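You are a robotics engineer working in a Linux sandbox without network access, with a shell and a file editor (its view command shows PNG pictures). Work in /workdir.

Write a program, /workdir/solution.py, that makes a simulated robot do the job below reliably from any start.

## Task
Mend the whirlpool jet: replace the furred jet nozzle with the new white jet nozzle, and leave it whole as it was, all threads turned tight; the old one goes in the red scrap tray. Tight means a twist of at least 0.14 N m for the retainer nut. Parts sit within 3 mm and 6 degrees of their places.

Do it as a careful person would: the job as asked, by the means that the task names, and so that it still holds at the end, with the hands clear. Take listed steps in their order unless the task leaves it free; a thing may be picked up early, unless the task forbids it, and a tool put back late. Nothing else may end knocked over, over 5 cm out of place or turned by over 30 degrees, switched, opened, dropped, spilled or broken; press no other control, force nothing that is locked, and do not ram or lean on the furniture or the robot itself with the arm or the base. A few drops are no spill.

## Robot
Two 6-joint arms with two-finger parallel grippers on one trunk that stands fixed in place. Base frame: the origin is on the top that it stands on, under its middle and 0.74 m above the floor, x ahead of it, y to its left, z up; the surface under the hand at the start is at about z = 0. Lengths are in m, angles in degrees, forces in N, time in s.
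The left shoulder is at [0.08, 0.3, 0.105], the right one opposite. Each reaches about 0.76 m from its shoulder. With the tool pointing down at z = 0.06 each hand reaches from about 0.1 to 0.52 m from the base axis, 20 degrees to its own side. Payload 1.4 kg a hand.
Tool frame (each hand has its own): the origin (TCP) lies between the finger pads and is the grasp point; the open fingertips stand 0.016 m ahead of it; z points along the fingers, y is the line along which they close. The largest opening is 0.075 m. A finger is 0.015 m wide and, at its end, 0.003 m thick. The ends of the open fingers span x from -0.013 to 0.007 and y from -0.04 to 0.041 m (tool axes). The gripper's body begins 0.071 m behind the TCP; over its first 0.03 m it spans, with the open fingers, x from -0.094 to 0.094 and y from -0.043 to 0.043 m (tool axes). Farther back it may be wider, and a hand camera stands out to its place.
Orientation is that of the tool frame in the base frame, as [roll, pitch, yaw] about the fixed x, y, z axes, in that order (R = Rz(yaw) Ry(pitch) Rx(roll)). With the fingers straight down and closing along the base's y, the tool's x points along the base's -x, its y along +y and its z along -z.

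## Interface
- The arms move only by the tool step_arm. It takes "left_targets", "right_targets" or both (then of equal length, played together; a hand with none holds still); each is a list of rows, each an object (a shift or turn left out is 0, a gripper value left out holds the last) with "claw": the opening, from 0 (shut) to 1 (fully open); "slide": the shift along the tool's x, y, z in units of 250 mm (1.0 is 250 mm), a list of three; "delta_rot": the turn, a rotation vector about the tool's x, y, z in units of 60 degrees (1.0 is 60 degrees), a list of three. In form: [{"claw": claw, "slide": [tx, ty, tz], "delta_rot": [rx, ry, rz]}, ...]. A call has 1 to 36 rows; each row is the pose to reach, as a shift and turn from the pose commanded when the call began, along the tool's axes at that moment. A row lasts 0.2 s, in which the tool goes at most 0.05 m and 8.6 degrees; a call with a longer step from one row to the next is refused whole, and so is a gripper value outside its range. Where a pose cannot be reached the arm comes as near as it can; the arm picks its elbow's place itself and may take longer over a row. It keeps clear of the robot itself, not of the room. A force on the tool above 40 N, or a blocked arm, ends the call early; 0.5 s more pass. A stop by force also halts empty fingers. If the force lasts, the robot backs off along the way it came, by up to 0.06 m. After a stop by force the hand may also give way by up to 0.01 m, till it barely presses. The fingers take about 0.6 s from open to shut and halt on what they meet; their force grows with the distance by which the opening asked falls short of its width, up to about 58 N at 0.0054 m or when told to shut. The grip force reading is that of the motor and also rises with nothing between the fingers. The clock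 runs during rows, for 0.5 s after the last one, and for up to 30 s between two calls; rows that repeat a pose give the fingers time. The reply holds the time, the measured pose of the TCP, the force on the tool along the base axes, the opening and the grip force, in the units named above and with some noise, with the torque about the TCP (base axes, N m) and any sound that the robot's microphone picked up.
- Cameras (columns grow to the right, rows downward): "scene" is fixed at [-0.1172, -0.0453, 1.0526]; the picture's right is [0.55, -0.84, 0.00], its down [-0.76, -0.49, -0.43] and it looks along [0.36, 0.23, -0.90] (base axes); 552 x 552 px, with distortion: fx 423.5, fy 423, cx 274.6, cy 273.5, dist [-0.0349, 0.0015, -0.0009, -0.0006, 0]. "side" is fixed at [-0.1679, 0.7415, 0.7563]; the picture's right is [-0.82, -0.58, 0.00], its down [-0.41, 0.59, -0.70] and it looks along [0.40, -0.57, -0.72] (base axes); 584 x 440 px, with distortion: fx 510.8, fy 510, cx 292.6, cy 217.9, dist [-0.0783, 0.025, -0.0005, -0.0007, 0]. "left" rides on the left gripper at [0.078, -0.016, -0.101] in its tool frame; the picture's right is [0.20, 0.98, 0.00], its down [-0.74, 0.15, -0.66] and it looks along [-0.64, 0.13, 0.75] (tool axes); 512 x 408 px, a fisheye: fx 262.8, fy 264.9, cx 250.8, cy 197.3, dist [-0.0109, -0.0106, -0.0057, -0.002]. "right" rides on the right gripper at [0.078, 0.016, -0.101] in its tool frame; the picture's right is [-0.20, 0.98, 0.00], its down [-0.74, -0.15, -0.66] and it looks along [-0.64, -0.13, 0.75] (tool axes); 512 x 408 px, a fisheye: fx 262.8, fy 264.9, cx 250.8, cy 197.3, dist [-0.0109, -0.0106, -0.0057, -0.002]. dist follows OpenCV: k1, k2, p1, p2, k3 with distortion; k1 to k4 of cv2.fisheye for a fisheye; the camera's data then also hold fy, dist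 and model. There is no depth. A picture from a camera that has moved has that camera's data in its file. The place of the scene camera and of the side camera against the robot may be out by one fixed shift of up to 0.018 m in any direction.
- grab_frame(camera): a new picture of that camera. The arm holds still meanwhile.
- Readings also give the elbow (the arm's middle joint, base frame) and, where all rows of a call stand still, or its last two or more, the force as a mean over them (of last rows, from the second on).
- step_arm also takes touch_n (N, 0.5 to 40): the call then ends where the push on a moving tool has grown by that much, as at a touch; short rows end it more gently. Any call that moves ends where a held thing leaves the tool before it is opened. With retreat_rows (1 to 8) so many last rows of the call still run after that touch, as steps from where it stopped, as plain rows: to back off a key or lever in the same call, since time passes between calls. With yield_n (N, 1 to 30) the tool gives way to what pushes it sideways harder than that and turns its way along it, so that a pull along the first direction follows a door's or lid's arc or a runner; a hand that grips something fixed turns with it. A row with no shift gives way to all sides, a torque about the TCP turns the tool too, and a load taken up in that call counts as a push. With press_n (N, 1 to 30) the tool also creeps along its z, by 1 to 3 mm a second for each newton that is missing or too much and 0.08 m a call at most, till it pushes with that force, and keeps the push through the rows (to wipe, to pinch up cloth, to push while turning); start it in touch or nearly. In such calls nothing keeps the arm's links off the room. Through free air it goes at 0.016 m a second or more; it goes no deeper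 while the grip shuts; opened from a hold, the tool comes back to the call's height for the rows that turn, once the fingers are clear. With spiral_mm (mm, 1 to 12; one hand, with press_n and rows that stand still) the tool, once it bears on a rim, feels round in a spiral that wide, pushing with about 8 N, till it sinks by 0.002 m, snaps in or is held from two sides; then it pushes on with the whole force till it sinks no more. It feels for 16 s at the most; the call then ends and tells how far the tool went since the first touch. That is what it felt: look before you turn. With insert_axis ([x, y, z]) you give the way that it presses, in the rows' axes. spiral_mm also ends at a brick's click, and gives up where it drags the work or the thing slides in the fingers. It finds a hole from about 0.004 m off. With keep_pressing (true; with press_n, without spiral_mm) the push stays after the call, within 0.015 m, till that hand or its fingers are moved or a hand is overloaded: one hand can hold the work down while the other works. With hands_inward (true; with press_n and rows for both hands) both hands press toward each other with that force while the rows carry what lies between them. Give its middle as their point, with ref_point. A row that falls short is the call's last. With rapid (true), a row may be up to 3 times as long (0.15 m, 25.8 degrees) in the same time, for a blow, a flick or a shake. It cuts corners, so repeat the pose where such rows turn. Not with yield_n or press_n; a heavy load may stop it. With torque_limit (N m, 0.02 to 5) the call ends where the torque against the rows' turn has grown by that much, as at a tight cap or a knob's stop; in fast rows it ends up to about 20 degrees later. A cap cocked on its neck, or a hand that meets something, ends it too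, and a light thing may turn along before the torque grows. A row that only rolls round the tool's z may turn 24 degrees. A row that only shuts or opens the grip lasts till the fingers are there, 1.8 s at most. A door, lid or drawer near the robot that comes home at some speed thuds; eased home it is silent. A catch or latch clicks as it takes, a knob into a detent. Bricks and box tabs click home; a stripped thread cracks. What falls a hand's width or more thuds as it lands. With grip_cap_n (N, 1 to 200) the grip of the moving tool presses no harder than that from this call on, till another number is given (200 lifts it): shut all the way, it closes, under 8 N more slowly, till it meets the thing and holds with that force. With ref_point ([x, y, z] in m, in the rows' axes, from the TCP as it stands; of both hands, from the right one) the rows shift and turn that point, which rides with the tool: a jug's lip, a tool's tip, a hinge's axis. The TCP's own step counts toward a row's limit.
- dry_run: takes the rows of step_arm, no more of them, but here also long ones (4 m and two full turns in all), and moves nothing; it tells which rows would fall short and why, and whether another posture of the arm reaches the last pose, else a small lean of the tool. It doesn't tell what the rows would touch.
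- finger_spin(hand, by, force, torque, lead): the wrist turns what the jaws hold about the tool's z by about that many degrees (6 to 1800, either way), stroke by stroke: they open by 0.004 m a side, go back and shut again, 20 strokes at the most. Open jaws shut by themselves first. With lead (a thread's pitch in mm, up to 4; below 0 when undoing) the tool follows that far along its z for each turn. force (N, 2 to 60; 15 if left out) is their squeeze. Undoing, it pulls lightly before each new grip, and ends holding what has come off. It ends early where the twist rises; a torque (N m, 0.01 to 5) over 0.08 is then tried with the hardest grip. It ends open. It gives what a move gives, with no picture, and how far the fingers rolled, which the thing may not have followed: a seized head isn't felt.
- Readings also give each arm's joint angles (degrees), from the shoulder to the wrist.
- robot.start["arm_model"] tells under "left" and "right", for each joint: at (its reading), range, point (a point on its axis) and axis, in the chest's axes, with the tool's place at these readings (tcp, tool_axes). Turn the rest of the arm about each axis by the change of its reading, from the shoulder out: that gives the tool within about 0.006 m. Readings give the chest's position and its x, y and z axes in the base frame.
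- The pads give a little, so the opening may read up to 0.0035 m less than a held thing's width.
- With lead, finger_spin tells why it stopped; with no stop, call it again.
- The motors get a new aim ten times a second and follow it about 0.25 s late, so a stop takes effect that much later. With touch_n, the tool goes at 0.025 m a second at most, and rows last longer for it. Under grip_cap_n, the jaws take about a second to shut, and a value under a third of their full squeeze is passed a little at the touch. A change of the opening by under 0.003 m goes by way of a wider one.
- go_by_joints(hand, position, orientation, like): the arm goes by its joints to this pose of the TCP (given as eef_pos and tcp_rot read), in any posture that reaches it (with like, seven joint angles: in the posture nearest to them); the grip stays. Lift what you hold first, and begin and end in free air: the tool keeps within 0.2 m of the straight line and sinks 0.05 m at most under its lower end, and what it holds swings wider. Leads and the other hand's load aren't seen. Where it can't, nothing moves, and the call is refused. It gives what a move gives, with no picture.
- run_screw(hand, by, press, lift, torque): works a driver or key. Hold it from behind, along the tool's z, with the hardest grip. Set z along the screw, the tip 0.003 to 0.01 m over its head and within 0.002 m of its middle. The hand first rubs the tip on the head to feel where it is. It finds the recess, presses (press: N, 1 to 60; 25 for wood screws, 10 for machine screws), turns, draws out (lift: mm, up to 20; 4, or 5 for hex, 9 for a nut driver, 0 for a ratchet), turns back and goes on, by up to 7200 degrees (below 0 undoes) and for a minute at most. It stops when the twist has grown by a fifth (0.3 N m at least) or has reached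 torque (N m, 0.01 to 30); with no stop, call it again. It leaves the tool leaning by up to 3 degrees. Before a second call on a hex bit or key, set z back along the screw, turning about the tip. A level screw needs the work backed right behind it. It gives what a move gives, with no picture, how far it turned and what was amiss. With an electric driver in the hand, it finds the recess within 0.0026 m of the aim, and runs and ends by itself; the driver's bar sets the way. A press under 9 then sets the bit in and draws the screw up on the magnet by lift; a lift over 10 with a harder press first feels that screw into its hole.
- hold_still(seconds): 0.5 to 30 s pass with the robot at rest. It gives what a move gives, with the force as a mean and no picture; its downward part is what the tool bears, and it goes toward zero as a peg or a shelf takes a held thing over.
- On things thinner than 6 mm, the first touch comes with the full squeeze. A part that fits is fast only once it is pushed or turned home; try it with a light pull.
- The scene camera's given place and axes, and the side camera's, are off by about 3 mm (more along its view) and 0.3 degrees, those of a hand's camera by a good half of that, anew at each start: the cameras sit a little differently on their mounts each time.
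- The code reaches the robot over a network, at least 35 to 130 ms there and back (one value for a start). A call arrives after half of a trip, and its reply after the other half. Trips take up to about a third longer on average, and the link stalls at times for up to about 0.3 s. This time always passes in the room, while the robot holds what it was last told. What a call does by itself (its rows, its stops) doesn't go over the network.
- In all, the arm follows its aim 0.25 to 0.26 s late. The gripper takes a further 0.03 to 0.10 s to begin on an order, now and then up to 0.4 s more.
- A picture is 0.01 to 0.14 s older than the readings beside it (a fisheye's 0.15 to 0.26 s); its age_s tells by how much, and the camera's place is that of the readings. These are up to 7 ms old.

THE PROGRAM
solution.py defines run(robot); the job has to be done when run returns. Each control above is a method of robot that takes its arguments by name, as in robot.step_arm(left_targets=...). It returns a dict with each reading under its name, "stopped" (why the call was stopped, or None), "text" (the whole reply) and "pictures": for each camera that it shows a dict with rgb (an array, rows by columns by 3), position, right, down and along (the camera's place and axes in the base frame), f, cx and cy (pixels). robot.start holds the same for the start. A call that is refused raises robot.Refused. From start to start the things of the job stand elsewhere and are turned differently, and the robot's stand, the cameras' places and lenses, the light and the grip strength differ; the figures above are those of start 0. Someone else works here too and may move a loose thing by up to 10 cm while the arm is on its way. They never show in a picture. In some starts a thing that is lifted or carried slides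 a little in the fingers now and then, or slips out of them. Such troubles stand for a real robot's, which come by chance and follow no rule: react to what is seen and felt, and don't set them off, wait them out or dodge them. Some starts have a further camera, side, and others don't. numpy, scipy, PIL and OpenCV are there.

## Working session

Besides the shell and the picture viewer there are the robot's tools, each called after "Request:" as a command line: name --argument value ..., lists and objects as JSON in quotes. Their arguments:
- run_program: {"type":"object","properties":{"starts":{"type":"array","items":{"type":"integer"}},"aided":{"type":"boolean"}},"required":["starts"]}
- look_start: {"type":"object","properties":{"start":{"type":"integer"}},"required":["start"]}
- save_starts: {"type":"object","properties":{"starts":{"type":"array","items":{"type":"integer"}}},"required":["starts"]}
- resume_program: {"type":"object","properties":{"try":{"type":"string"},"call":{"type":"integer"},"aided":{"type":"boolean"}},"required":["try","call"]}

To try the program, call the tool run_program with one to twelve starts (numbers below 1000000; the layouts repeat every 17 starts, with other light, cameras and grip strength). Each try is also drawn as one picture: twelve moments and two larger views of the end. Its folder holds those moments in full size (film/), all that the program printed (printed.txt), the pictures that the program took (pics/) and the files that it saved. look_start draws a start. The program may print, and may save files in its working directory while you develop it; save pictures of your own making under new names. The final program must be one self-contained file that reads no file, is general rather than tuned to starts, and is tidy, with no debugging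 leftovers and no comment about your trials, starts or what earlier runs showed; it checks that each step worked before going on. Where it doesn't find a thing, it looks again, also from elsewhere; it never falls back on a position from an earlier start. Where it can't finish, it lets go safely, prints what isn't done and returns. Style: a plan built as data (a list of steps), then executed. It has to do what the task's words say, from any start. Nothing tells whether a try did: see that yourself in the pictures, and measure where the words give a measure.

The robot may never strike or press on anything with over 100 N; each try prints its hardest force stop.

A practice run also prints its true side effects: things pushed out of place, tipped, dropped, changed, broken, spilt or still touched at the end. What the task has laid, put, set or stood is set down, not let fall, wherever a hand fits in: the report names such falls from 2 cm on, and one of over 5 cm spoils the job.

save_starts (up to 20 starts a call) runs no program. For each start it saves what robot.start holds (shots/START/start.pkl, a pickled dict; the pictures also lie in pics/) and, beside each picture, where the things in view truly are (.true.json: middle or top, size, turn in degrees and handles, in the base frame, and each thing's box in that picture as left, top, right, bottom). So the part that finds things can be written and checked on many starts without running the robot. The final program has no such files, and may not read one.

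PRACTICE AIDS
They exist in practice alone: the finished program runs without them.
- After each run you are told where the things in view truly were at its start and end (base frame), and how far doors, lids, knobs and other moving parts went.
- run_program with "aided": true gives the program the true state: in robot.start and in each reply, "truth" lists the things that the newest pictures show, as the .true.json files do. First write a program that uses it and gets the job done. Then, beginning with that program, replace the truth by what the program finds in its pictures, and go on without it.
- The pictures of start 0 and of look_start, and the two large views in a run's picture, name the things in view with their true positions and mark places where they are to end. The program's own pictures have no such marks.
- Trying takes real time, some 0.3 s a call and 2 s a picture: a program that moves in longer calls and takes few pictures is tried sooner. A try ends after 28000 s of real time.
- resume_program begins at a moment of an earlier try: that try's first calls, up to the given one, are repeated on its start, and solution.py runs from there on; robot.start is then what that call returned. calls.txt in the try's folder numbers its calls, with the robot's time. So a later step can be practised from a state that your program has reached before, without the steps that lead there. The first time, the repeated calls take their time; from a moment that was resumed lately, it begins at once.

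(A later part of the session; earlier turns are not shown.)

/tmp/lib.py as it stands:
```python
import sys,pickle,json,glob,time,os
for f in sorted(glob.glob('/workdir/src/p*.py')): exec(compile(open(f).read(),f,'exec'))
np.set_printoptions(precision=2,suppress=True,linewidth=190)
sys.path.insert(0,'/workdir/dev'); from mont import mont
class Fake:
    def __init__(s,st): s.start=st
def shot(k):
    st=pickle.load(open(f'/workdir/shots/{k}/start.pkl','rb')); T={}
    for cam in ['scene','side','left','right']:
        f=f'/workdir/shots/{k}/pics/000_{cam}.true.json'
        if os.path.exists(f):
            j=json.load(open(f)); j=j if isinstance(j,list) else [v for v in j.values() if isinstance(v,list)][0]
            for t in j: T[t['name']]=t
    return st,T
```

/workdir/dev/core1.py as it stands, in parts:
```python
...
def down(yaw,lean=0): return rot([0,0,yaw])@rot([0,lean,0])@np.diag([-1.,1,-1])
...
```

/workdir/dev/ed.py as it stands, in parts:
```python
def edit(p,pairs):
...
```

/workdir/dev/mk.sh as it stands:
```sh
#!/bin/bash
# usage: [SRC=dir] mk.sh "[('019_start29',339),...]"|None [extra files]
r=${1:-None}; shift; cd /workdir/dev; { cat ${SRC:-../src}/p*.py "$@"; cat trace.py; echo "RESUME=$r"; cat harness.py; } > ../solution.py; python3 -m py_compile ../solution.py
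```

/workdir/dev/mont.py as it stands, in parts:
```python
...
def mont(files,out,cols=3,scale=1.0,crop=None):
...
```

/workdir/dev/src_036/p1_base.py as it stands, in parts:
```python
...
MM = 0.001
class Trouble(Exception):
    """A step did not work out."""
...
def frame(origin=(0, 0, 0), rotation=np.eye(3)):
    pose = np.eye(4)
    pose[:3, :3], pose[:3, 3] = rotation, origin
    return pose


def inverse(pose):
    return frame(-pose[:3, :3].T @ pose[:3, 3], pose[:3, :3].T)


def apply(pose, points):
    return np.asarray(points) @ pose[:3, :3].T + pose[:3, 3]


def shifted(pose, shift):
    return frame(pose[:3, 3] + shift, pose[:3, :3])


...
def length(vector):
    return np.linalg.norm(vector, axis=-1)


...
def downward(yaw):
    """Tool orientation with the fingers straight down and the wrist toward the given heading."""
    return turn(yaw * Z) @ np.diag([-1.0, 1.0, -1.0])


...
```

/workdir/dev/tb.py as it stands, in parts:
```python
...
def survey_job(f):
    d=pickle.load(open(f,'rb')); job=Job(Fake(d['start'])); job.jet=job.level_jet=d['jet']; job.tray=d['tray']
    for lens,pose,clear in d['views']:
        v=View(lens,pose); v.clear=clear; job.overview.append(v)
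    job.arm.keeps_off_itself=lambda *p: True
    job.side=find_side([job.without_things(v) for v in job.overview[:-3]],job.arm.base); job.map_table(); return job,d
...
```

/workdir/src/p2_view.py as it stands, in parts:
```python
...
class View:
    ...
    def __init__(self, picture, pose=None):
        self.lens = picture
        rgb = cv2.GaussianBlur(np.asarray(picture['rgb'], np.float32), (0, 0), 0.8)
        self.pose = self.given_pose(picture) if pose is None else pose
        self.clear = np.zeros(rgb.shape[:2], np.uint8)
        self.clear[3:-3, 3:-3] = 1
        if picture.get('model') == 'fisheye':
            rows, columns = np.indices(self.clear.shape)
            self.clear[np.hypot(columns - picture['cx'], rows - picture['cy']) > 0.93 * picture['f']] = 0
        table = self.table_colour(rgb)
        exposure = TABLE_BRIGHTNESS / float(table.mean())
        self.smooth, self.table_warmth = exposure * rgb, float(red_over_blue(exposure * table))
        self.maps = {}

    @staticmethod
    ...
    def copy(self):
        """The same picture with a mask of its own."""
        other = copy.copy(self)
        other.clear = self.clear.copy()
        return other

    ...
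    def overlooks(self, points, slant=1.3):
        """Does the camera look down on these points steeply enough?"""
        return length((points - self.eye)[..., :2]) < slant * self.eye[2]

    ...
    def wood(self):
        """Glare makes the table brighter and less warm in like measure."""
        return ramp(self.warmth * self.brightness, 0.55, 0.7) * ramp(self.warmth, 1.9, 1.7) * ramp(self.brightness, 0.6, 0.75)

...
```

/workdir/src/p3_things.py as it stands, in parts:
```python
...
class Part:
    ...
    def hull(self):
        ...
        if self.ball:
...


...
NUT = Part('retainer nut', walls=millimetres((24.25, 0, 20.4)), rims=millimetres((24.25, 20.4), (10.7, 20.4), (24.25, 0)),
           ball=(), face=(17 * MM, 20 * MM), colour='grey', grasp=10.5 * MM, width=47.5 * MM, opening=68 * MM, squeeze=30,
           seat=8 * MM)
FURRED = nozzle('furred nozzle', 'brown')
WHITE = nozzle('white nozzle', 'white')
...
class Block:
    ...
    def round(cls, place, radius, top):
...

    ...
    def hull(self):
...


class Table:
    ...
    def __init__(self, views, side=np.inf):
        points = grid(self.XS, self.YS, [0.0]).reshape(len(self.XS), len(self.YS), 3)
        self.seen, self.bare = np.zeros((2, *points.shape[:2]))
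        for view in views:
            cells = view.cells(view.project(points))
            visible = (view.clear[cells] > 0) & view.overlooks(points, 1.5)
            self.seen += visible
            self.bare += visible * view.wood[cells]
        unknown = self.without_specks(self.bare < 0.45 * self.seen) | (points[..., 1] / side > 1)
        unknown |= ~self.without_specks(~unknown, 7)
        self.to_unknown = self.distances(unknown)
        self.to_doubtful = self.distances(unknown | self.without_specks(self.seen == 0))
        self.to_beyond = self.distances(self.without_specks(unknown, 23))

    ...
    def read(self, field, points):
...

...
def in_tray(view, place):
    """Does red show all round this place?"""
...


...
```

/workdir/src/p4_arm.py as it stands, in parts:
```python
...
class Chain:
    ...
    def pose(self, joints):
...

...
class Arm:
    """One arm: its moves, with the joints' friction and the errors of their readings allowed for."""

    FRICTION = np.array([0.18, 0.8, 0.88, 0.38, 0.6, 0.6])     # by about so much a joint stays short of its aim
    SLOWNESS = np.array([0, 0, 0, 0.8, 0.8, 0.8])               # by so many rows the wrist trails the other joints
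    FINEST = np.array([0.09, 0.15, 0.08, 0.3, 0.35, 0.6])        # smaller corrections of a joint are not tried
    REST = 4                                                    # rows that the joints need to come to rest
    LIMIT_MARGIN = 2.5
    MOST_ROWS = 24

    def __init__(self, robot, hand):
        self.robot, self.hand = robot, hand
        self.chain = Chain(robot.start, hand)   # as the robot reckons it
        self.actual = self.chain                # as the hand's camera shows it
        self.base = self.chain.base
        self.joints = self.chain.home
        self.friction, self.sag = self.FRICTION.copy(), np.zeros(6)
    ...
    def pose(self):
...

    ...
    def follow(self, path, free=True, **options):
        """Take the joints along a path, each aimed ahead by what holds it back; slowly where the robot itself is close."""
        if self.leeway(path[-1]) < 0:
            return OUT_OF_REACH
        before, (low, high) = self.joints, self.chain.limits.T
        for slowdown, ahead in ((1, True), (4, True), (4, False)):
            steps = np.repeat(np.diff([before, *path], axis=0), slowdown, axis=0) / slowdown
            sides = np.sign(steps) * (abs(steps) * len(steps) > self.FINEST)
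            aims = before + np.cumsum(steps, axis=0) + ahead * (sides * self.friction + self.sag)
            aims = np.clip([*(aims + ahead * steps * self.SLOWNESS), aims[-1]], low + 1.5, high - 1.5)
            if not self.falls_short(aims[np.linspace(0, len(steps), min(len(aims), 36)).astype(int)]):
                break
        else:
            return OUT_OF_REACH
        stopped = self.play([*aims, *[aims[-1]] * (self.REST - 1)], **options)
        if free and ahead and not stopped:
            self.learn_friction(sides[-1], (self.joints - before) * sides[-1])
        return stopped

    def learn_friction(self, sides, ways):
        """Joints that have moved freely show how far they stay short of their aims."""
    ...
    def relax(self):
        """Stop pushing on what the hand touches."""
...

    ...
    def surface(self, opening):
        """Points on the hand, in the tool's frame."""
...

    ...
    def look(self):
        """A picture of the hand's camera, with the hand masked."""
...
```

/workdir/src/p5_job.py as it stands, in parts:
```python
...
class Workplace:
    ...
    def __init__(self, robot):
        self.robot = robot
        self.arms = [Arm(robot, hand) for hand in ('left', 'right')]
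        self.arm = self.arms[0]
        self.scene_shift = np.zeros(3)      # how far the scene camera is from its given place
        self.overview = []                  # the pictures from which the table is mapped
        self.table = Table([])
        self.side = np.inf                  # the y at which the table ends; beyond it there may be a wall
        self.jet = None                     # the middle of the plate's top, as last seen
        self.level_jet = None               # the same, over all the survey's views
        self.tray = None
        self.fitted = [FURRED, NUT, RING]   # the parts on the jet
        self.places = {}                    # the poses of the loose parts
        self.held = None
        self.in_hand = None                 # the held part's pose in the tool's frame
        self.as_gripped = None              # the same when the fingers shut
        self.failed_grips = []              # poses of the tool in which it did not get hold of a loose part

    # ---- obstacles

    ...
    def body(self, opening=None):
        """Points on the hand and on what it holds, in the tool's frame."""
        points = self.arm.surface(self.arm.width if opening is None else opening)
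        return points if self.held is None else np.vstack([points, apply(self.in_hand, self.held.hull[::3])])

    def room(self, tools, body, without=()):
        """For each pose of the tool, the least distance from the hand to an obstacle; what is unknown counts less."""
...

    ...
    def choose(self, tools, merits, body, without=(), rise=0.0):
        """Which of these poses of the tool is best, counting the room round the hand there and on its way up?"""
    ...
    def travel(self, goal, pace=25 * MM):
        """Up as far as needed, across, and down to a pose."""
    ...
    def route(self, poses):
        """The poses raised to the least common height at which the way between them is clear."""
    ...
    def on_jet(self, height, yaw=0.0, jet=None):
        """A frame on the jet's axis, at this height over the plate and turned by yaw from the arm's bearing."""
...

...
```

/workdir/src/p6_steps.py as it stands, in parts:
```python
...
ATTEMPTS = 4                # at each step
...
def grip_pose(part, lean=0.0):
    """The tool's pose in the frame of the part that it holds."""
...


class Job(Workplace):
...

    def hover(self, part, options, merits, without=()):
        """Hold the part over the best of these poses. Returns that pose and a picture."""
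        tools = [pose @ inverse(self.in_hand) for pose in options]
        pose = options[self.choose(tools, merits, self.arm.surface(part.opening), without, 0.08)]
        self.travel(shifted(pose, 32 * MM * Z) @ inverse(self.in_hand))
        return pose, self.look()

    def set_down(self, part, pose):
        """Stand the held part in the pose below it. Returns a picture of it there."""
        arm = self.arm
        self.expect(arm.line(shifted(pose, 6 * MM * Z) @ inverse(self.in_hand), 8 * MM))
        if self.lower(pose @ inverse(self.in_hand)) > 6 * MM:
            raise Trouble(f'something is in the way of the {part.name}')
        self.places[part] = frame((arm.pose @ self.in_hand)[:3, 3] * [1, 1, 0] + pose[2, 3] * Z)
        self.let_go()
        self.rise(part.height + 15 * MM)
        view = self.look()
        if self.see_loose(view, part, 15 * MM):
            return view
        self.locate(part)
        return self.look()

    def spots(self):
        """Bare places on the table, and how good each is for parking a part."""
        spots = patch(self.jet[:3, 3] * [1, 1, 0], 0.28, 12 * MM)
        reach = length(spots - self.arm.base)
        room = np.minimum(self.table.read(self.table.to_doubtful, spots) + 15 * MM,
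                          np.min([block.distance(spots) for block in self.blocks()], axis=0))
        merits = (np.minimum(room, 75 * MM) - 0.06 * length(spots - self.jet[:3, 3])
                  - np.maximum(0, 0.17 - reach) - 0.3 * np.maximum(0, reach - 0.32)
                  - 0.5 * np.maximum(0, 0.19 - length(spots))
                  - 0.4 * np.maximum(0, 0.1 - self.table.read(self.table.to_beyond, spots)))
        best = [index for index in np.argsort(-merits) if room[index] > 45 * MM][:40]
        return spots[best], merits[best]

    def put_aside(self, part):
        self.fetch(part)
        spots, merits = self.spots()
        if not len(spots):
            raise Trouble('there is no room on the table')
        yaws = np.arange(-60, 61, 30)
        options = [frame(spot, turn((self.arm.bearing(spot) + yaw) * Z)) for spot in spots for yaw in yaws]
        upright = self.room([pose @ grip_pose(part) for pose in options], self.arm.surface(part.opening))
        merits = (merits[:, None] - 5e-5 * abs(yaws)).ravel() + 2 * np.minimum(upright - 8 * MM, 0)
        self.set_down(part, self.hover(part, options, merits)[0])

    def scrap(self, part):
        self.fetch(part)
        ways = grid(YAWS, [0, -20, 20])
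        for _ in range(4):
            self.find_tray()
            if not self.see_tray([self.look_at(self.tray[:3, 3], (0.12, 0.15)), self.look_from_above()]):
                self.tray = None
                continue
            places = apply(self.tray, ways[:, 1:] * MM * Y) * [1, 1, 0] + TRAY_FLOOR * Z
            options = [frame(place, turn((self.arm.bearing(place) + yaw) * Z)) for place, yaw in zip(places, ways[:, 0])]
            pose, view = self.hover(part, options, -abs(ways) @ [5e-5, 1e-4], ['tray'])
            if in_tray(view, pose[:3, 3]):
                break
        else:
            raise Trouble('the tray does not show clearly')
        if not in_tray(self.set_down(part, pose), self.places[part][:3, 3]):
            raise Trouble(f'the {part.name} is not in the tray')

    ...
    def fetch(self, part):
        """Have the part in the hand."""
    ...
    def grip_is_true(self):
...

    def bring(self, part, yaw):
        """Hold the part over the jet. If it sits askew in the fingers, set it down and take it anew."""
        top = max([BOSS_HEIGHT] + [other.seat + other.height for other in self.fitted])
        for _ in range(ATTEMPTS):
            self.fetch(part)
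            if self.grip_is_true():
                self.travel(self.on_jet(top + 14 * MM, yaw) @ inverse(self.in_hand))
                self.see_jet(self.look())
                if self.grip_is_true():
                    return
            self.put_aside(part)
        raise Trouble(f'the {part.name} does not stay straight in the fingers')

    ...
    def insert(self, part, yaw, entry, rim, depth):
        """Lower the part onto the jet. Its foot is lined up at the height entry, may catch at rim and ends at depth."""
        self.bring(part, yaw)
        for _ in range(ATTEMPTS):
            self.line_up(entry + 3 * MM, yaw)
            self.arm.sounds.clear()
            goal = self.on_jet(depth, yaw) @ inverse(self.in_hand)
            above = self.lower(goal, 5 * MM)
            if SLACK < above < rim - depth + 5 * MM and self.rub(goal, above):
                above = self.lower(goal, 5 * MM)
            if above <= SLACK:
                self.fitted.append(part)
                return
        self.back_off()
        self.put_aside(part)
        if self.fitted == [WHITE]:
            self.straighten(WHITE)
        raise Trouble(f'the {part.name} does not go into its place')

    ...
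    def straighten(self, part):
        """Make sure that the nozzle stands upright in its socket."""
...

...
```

View /workdir/v/a.png

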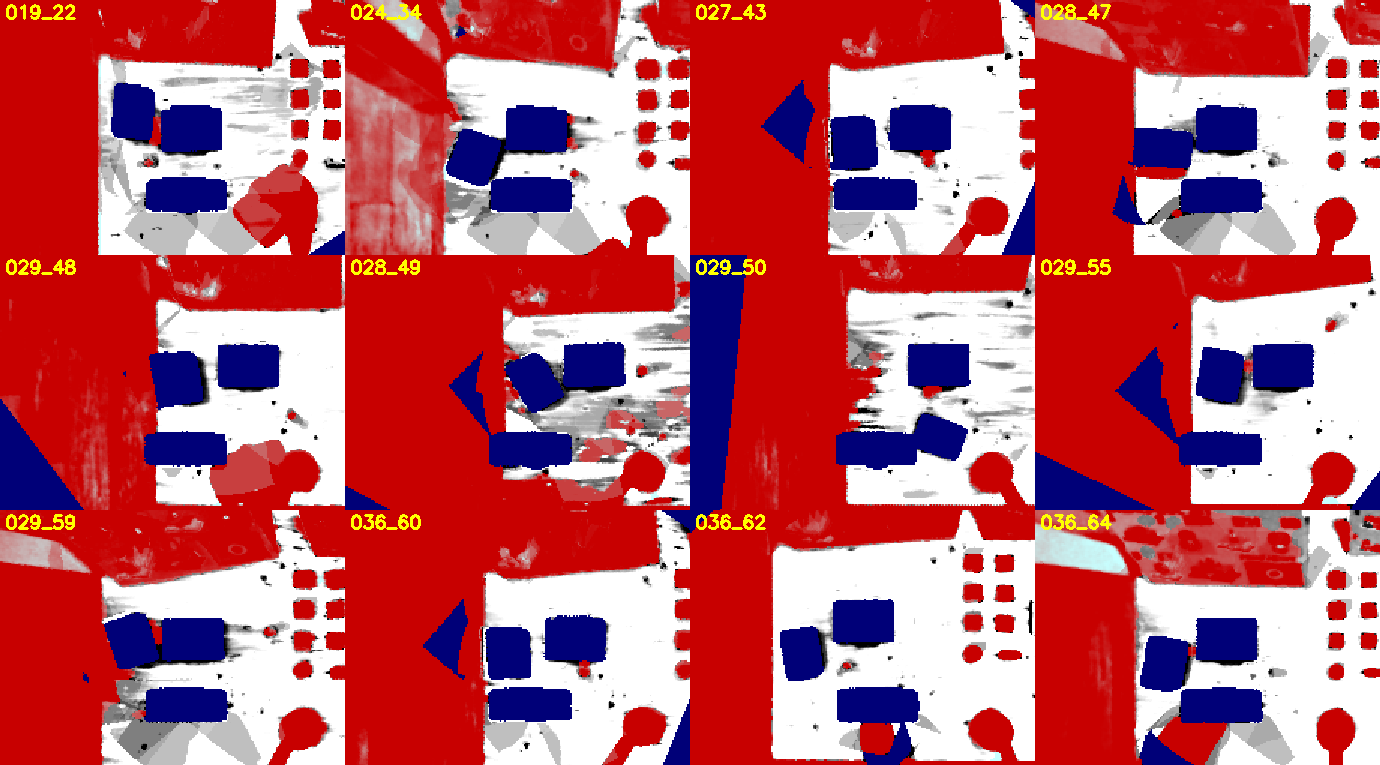

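```bash
cd /workdir && cat > /tmp/c.py <<'EOF'
import sys; sys.path.insert(0,'/workdir/dev')
from tb import *
ims=[]
for r in ('028_49','029_50','019_22'):
    job,d=survey_job('/workdir/data3/%s.pkl'%r)
    v=job.overview[-3]; ims+=[v.lens['rgb'][...,::-1].copy()]
    print(r,v.table_warmth,len(job.spots()[0]))
for r in ('028_49','029_50','019_22'):
    job,d=survey_job('/workdir/data3/%s.pkl'%r)
    v=job.overview[-3]; ims+=[np.dstack([np.uint8(255*v.wood)]*3)]
mont(ims,'/workdir/v/a.png',3,0.8)
EOF
python3 /tmp/c.py
```

```text
028_49 0.1479482799768448 40
029_50 0.16156697273254395 40
019_22 0.14364397525787354 40
```

View /workdir/v/a.png

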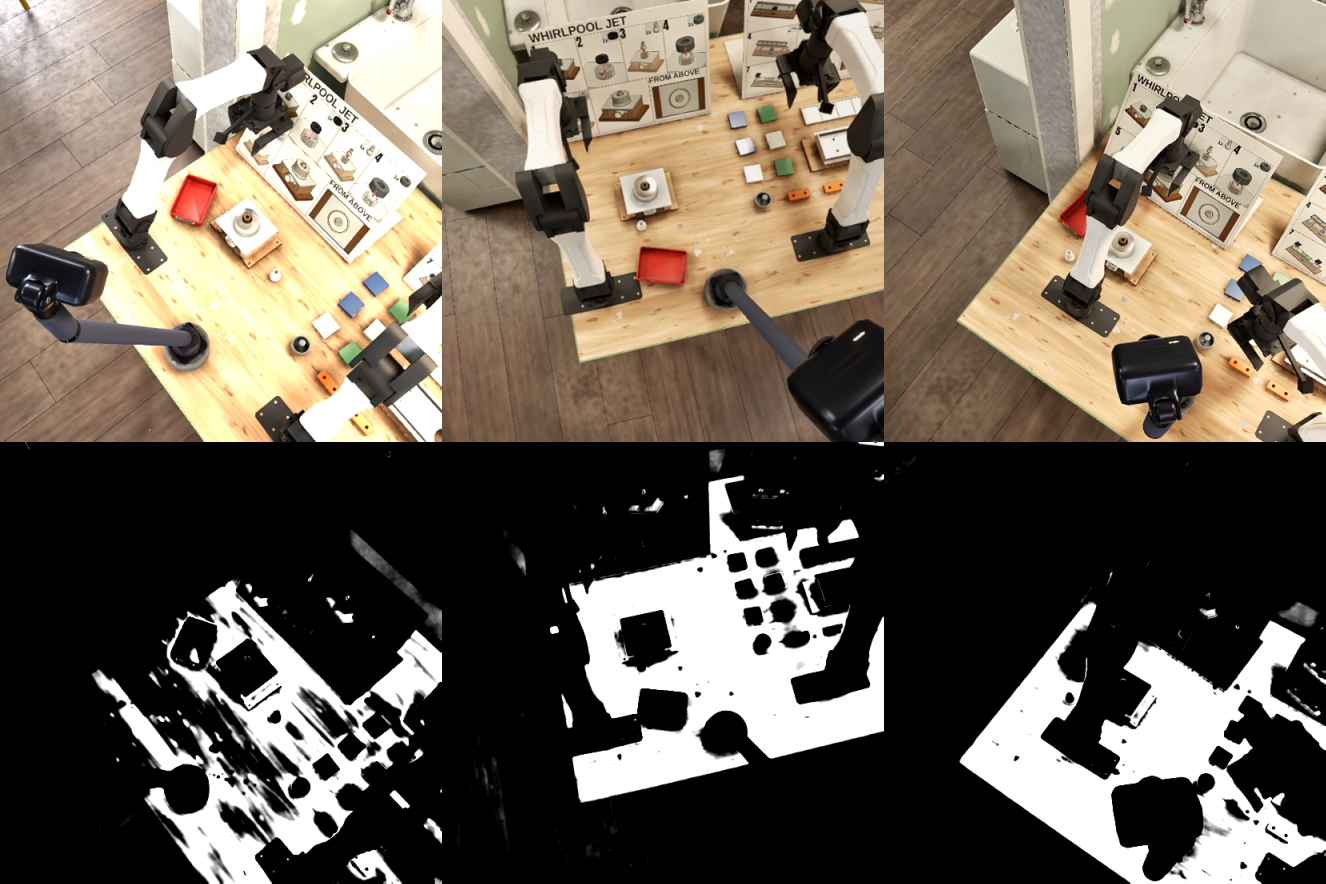

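```bash
cd /workdir && sed -n 1,8p src/p5_job.py && cat > /tmp/e.py <<'EOF'
exec(open('dev/ed.py').read())
edit('src/p2_view.py',[
("""        self.maps = {}
""","""        self.burnt = rgb[..., 0] > 250
        self.maps = {}
""")])
edit('src/p3_things.py',[
("""            visible = (view.clear[cells] > 0) & view.overlooks(points, 1.5)
""","""            visible = (view.clear[cells] > 0) & view.overlooks(points, 1.5) & (view.wood[cells] >= 0.9 * view.burnt[cells])
""")])
EOF
python3 /tmp/e.py; python3 dev/tb.py 64 48 59 50 49 43 22 60 42 34 70 58
```

```text
# ---------------------------------------------------------------- knowing where things are

ROOMY = 18 * MM             # more clearance than this is no better
CRAMPED = -5 * MM           # the hand's shape is taken generously, but less clearance than this will not do
SURVEY_HEIGHT = 0.16
ELBOW_ROOM = 0.19           # this far from its base the arm can turn its hand any way
18:-2 19:-2 21:-2 22:-2 25:-4 26:-1 29:-5 30:-3 31:-2 33:-5 34:-6 35:-2 36:-1 37:-3 38:-4 39:-2 40:-3 41:-2 42:-2 43:-0 44:-4 45:-1 46:-5 47:-0 48:0 49:-3 50:-2 51:-2 52:-3 53:-2 55:-1 56:-2 57:-1 58:-2 59:-4 60:2 61:-5 62:-1 63:-6 64:-4 65:0 66:-2 67:-5 70:-1 87:-2
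```

View /workdir/v/a.png

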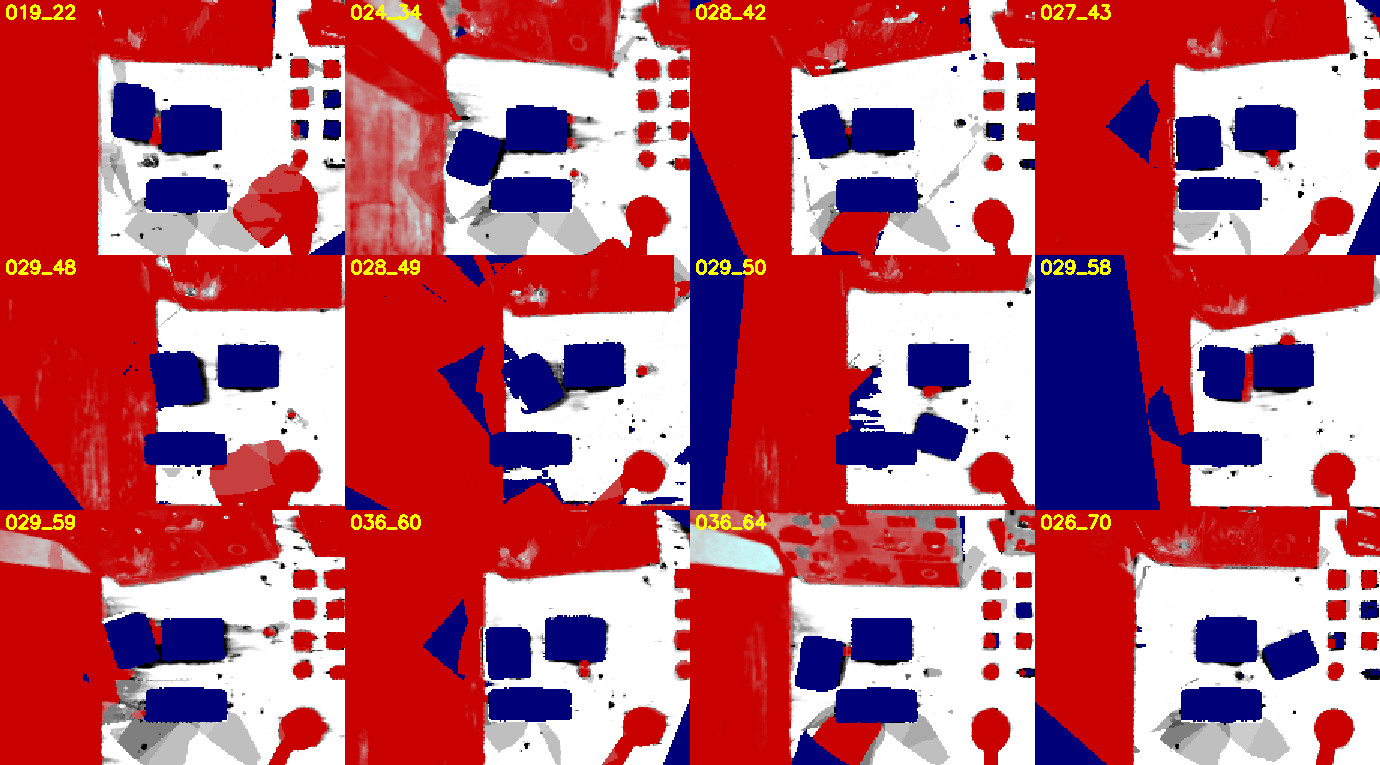

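```bash
cd /workdir && cat > /tmp/e.py <<'EOF'
exec(open('dev/ed.py').read())
edit('src/p4_arm.py',[
("""        if free and ahead and not stopped:
            self.learn_friction(sides[-1], (self.joints - before) * sides[-1])
        return stopped
""","""        if free and not stopped:
            if abs(self.aim - self.joints)[:5].max() > self.HELD_UP:
                self.relax()
                return 'the arm has met something'
            if ahead:
                self.learn_friction(sides[-1], (self.joints - before) * sides[-1])
        return stopped
"""),
("""    LIMIT_MARGIN = 2.5
""","""    HELD_UP = 5.0                                               # a joint that stays so far short has met something
    LIMIT_MARGIN = 2.5
"""),
])
edit('src/p5_job.py',[
("""SURVEY_HEIGHT = 0.16
""","""SLIDE = 16 * MM             # a carried part may sink so far in the fingers
SURVEY_HEIGHT = 0.16
"""),
("""        \"\"\"Points on the hand and on what it holds, in the tool's frame.\"\"\"
        points = self.arm.surface(self.arm.width if opening is None else opening)
        return points if self.held is None else np.vstack([points, apply(self.in_hand, self.held.hull[::3])])
""","""        \"\"\"Points on the hand and on what it holds, should that slide, in the tool's frame.\"\"\"
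        points = self.arm.surface(self.arm.width if opening is None else opening)
        if self.held is None:
            return points
        return np.vstack([points, apply(self.in_hand, self.held.hull[::3]) + SLIDE * Z])
"""),
("""        self.failed_grips = []              # poses of the tool in which it did not get hold of a loose part
""","""        self.failed_grips = []              # poses of the tool in which it did not get hold of a loose part
        self.failed_spots = []              # places at which a part could not be set down
"""),
])
edit('src/p6_steps.py',[
("""        best = [index for index in np.argsort(-merits) if room[index] > 45 * MM][:40]
""","""        for failed in self.failed_spots:
            merits -= 0.05 * (length(spots - failed) < 0.09)
        best = [index for index in np.argsort(-merits) if room[index] > 45 * MM][:40]
"""),
(("    def hover(self","    def set_down("),'''    def best_pose(self, part, options, merits, without=()):
        """That of these poses in which the held part is best set down."""
        tools = [pose @ inverse(self.in_hand) for pose in options]
        return options[self.choose(tools, merits, self.arm.surface(part.opening), without, 0.08)]

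    def hover(self, pose):
        """Hold the part over a pose. Returns a picture."""
        self.travel(shifted(pose, 32 * MM * Z) @ inverse(self.in_hand))
        return self.look()

'''),
("""        self.set_down(part, self.hover(part, options, merits)[0])
""","""        pose = self.best_pose(part, options, merits)
        self.failed_spots.append(pose[:3, 3])
        self.hover(pose)
        self.set_down(part, pose)
        self.failed_spots.pop()
"""),
("""            pose, view = self.hover(part, options, -abs(ways) @ [5e-5, 1e-4], ['tray'])
            if in_tray(view, pose[:3, 3]):
""","""            pose = self.best_pose(part, options, -abs(ways) @ [5e-5, 1e-4], ['tray'])
            if in_tray(self.hover(pose), pose[:3, 3]):
"""),
("""        if self.fitted == [WHITE]:
            self.straighten(WHITE)
        raise Trouble(f'the {part.name} does not go""","""        raise Trouble(f'the {part.name} does not go"""),
("""        for _ in range(ATTEMPTS):
            self.fetch(part)
            if self.grip_is_true():
""","""        for _ in range(ATTEMPTS):
            if self.held is None and self.fitted == [WHITE]:
                self.straighten(WHITE)
            self.fetch(part)
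            if self.grip_is_true():
"""),
])
EOF
python3 /tmp/e.py; dev/lg.sh 036_start62 372 470 | grep -v "mv t\|DRY" | cut -c1-150 | head -90
```

```text
[372] look S[280 337 61]/-90/0 W[278 345 81]/176/61 N[173 170 11]/143/0 R[281 181 17]/-128/0 F[183 493 22]/-153/0
[372] fit_part (retainer nut) -> (<[172 165 -0.3] z[0.1 0.2] y-0>,0.774)
[372] confirm (retainer nut) -> True
[375] plan_grip (retainer nut) -> (<[172 165 -0.3] z[0 0] y-79>,<[0 0 20.5] z[0 0] y180>)
[381] look S[280 337 61]/-90/0 W[278 345 81]/176/61 N[173 170 11]/143/0 R[281 181 17]/-128/0 F[183 493 22]/-153/0
[381] fit_part (retainer nut) -> (<[173.8 164.7 -0.1] z[0.4 0.2] y-0>,0.765)
[391] look S[280 337 61]/-90/0 W[278 345 81]/176/61 N[173 170 41]/143/0 R[281 181 17]/-128/0 F[183 493 22]/-153/0
[391] fit_part (retainer nut) -> (<[174.6 165.3 30.8] z[-0 0.4] y-79>,0.758)
[391] in_hand <[1.2 0.5 20.8] z[0.4 0.1] y-180>
[398] look S[280 337 61]/-90/0 W[278 345 81]/176/61 N[276 333 124]/-31/2 R[281 181 17]/-128/0 F[183 493 22]/-153/0 T[200 500 13]/-79/0
[398] fit_part (retainer nut) -> (<[276 332.1 114.8] z[-0.6 1.8] y106>,0.743)
[398] in_hand <[1.2 0.5 20.8] z[0.4 0.1] y-180>
[398] jet <[280.1 335.7 56.4] z[-0.8 -0.1] y1> held <[-3.8 -2.9 57.6] z[0.4 1.8] y105>
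[401] look S[280 337 61]/-90/0 W[278 345 81]/176/61 N[278 340 105]/-31/1 R[281 181 17]/-128/0 F[183 493 22]/-153/0 T[200 500 13]/-79/0
[401] fit_part (retainer nut) -> (<[277.4 339.1 95.8] z[-0.6 -0.3] y106>,0.716)
[401] in_hand <[1.2 0.5 20.8] z[0.4 0.1] y-180>
[401] jet <[279.8 335.5 56] z[-0.7 -0.1] y1> held <[-2.4 4.4 38.8] z[0.3 -0.5] y105>
[404] look S[280 336 61]/-90/0 W[278 344 80]/176/63 N[279 339 102]/-31/1 R[281 181 17]/-128/0 F[183 493 22]/-153/0 T[200 500 13]/-79/0
[404] fit_part (retainer nut) -> (<[279.2 336.9 93] z[-0.8 0.6] y106>,0.698)
[404] in_hand <[1.2 0.5 20.8] z[0.4 0.1] y-180>
[404] jet <[280 334.5 56.1] z[-0.7 0] y1> held <[-0.9 3.3 35.7] z[0.1 -0.1] y105>
[407] look S[280 336 61]/-90/0 W[278 344 80]/176/63 N[278 342 97]/-31/1 R[281 181 17]/-128/0 F[183 493 22]/-153/0 T[200 500 13]/-79/0
[407] fit_part (retainer nut) -> (<[278.2 339.5 88.1] z[-0.6 -0.5] y106>,0.683)
[407] in_hand <[1.2 0.5 20.8] z[0.4 0.1] y-180>
[407] jet <[280.2 334.5 56.2] z[-0.5 -0.1] y1> held <[-2.1 5.8 30.7] z[0.1 -0.7] y105>
[410] look S[280 336 61]/-90/0 W[278 344 80]/174/62 N[280 336 106]/-32/1 R[281 181 17]/-128/0 F[183 493 22]/-153/0 T[200 500 13]/-79/0
[410] fit_part (retainer nut) -> (<[279.2 334.5 96.9] z[-0.1 0] y105>,0.764)
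[410] in_hand <[1.2 0.5 20.8] z[0.4 0.1] y-180>
[410] jet <[279.9 334.6 56.3] z[-0.4 0] y1> held <[-0.5 0.1 40.1] z[-0 0.1] y104>
[413] look S[280 336 61]/-90/0 W[278 345 83]/-163/91 N[279 336 101]/-32/1 R[281 181 17]/-128/0 F[183 493 22]/-153/0 T[200 500 13]/-79/0
[413] fit_part (retainer nut) -> (<[278.3 335 91.1] z[-0.2 0.1] y105>,0.781)
[413] in_hand <[1.2 0.5 20.8] z[0.4 0.1] y-180>
[413] jet <[279.9 335.4 56.1] z[-0.6 -0] y1> held <[-1.2 -0.3 34.6] z[0.3 0.1] y104>
[416] look S[280 336 61]/-90/0 W[278 345 84]/-161/93 N[279 336 101]/-32/1 R[281 181 17]/-128/0 F[183 493 22]/-153/0 T[200 500 13]/-79/0
[416] fit_part (retainer nut) -> (<[278.7 335.5 90.6] z[-0.7 -0.3] y105>,0.782)
[416] in_hand <[1.2 0.5 20.8] z[0.4 0.1] y-180>
[416] jet <[279.8 335.8 55.8] z[-0.5 -0.1] y1> held <[-0.9 -0.1 34.3] z[-0.3 -0] y104>
[418] lower () -> 0.0197
[421] look S[280 336 61]/-90/0 W[278 344 80]/172/65 N[280 337 105]/-32/1 R[281 181 17]/-128/0 F[183 493 22]/-153/0 T[200 500 13]/-79/0
[421] fit_part (retainer nut) -> (<[278.7 336.3 95.6] z[-0.1 0.2] y105>,0.745)
[421] in_hand <[1.2 0.5 20.8] z[0.4 0.1] y-180>
[421] jet <[279.5 336.1 56.2] z[-0.5 -0] y1> held <[-0.5 0.5 38.8] z[0.2 0.1] y104>
[424] look S[280 336 61]/-90/0 W[278 345 84]/-161/94 N[279 337 101]/-32/1 R[281 181 17]/-128/0 F[183 493 22]/-153/0 T[200 500 13]/-79/0
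[424] fit_part (retainer nut) -> (<[278.6 335.6 91.7] z[-0.6 0.6] y105>,0.781)
[424] in_hand <[1.2 0.5 20.8] z[0.4 0.1] y-180>
[424] jet <[279.8 335.9 56.1] z[-0.5 -0.2] y1> held <[-1.3 0.6 34.3] z[0.1 0.1] y104>
[427] look S[280 336 61]/-90/0 W[278 345 84]/-159/97 N[279 337 100]/-32/1 R[281 181 17]/-128/0 F[183 493 22]/-153/0 T[200 500 13]/-79/0
[427] fit_part (retainer nut) -> (<[279.2 335.8 90.2] z[-0.3 -0] y105>,0.796)
[427] in_hand <[1.2 0.5 20.8] z[0.4 0.1] y-180>
[427] jet <[280.2 335.4 55.7] z[-0.5 -0.1] y1> held <[-0.8 0.9 33.8] z[-0.1 0] y104>
[430] look S[280 336 61]/-90/0 W[278 344 81]/176/72 N[279 337 104]/-32/1 R[281 181 17]/-128/0 F[183 493 22]/-153/0 T[200 500 13]/-79/0
[430] fit_part (retainer nut) -> (<[278.8 335.2 94.5] z[-0.2 0.1] y105>,0.762)
[430] in_hand <[1.2 0.5 20.8] z[0.4 0.1] y-180>
[430] jet <[279.8 334.6 56.2] z[-0.3 -0.2] y1> held <[-0.9 1 37.7] z[-0 0.1] y104>
[433] look S[280 336 61]/-90/0 W[278 345 83]/-164/92 N[279 336 101]/-33/1 R[281 181 17]/-128/0 F[183 493 22]/-153/0 T[200 500 13]/-79/0
[433] fit_part (retainer nut) -> (<[279.2 334.2 91.4] z[-0.3 0.4] y105>,0.744)
[433] in_hand <[1.2 0.5 20.8] z[0.4 0.1] y-180>
[433] jet <[280 335.2 56] z[-0.6 -0.1] y1> held <[-0.9 -0.3 34.3] z[0.4 0.1] y104>
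[436] look S[280 336 61]/-90/0 W[278 345 84]/-162/94 N[280 336 100]/-33/1 R[281 181 17]/-128/0 F[183 493 22]/-153/0 T[200 500 13]/-79/0
[436] fit_part (retainer nut) -> (<[279.5 335.1 90.9] z[-0.8 0.1] y105>,0.767)
[436] in_hand <[1.2 0.5 20.8] z[0.4 0.1] y-180>
[436] jet <[279.8 335.8 55.8] z[-0.7 -0.1] y1> held <[-0.3 -0.1 34.1] z[0.1 -0] y104>
[442] lower () -> 0.00849
[450] rub () -> False
[453] look S[280 336 61]/-90/0 W[278 349 83]/-177/81 N[279 338 102]/-32/3 R[281 181 17]/-128/0 F[183 493 22]/-153/0 T[200 500 13]/-79/0
[453] fit_part (retainer nut) -> (<[278.8 336.2 92.7] z[-0.2 -2] y106>,0.651)
[453] in_hand <[1.1 0.4 19.9] z[2.4 0.1] y-180>
[453] jet <[279.7 334.5 56.5] z[-0.7 0] y1> held <[-0.5 1.7 36.2] z[0.5 -2] y105>
[456] look S[280 336 61]/-90/0 W[278 350 83]/-166/92 N[278 335 101]/-33/1 R[281 181 17]/-128/0 F[183 493 22]/-153/0 T[200 500 13]/-79/0
[456] fit_part (retainer nut) -> (<[277.6 333.9 91.6] z[-0.8 0.6] y105>,0.65)
[456] in_hand <[1.1 0.4 19.9] z[2.4 0.1] y-180>
[456] jet <[279.5 336 56.1] z[-0.7 -0] y1> held <[-1.7 -1.8 35.1] z[-0.1 0.5] y104>
[459] look S[280 336 61]/-90/0 W[278 350 83]/-162/96 N[279 336 100]/-32/1 R[281 181 17]/-128/0 F[183 493 22]/-153/0 T[200 500 13]/-79/0
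[459] fit_part (retainer nut) -> (<[278.1 335.1 90.5] z[-0.8 0.1] y105>,0.657)
[459] in_hand <[1.1 0.4 19.9] z[2.4 0.1] y-180>
[459] jet <[279.6 336.4 55.5] z[-0.5 -0.2] y1> held <[-1.3 -1 34.7] z[-0.3 0.2] y104>
[462] look S[280 336 61]/-90/0 W[278 349 83]/-176/83 N[280 340 102]/-32/2 R[281 181 17]/-128/0 F[183 493 22]/-153/0 T[200 500 13]/-79/0
[462] fit_part (retainer nut) -> (<[280 338.4 94] z[-0.9 0.1] y106>,0.589)
[462] in_hand <[1.1 0.4 19.9] z[2.4 0.1] y-180>
[462] jet <[279.7 335.9 56.3] z[-0.7 -0.1] y1> held <[0.2 3.6 36.5] z[-0 -0.6] y105>
[465] look S[280 336 61]/-90/0 W[278 351 84]/-159/100 N[278 339 100]/-32/1 R[281 181 17]/-128/0 F[183 493 22]/-153/0 T[200 500 13]/-79/0
[465] fit_part (retainer nut) -> (<[278.3 335.8 91.4] z[-0.5 0.3] y105>,0.598)
[465] in_hand <[1.1 0.4 19.9] z[2.4 0.1] y-180>
[465] jet <[280 334.7 56.1] z[-0.6 -0] y1> held <[-1.7 2 34.3] z[0.2 -0.2] y105>
[468] look S[280 336 61]/-90/0 W[277 355 84]/-135/130 N[277 344 95]/-32/3 R[281 181 17]/-128/0 F[183 493 22]/-153/0 T[200 500 13]/-79/0
[468] fit_part (retainer nut) -> (<[277.8 340.9 87.4] z[-0.4 -0.7] y105>,0.651)
[468] in_hand <[1.1 0.4 19.9] z[2.4 0.1] y-180>
[468] jet <[280 334.4 56.2] z[-0.6 0] y1> held <[-2.7 8.2 29.4] z[0.5 -2.1] y105>
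```

```bash
cd /workdir && dev/mk.sh None && rm -rf dev/src_037 && cp -r src dev/src_037 && cat > /tmp/c.py <<'EOF'
import sys; sys.path.insert(0,'/workdir/dev')
from tb import *
for r in ('036_64','029_48','027_87'):
    job,d=survey_job('/workdir/data3/%s.pkl'%r)
    job.held=NUT; job.in_hand=inverse(grip_pose(NUT)); job.fitted=[FURRED]
    print(r,job.spots()[0][:3,:2].round(2).tolist())
    job.failed_spots.append(job.spots()[0][0]); print(job.spots()[0][:3,:2].round(2).tolist())
    a=job.on_jet(0.06)@grip_pose(NUT); b=frame([0.17,0.17,0.05],downward(-40))
    print([round(s[2,3],3) for s in job.route([b,a])])
EOF
python3 /tmp/c.py
```

```text
036_64 [[0.23, 0.13], [0.22, 0.13], [0.24, 0.13]]
[[0.14, 0.13], [0.14, 0.14], [0.14, 0.12]]
[np.float64(0.152), np.float64(0.152)]
029_48 [[0.16, 0.16], [0.16, 0.15], [0.15, 0.14]]
[[0.21, -0.02], [0.21, -0.01], [0.22, -0.02]]
[np.float64(0.152), np.float64(0.152)]
027_87 [[0.32, 0.43], [0.33, 0.43], [0.32, 0.14]]
[[0.32, 0.14], [0.32, 0.13], [0.33, 0.14]]
[np.float64(0.152), np.float64(0.152)]
```

```bash
cd /workdir && cat > /tmp/e.py <<'EOF'
exec(open('dev/ed.py').read())
edit('src/p6_steps.py',[
("""                  - 0.5 * np.maximum(0, 0.19 - length(spots))
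""","""                  - 0.5 * np.maximum(0, 0.19 - length(spots)) - 0.2 * np.maximum(0, 0.17 - abs(spots[:, 1] - self.side))
""")])
EOF
python3 /tmp/e.py; python3 /tmp/c.py; dev/mk.sh None && rm -rf dev/src_037 && cp -r src dev/src_037
```

```text
036_64 [[0.23, 0.13], [0.24, 0.13], [0.22, 0.13]]
[[0.14, 0.13], [0.14, 0.14], [0.14, 0.12]]
[np.float64(0.152), np.float64(0.152)]
029_48 [[0.16, 0.16], [0.16, 0.15], [0.15, 0.14]]
[[0.21, -0.02], [0.21, -0.01], [0.22, -0.02]]
[np.float64(0.152), np.float64(0.152)]
027_87 [[0.32, 0.14], [0.32, 0.13], [0.33, 0.14]]
[[0.36, 0.35], [0.36, 0.36], [0.36, 0.29]]
[np.float64(0.152), np.float64(0.152)]
```

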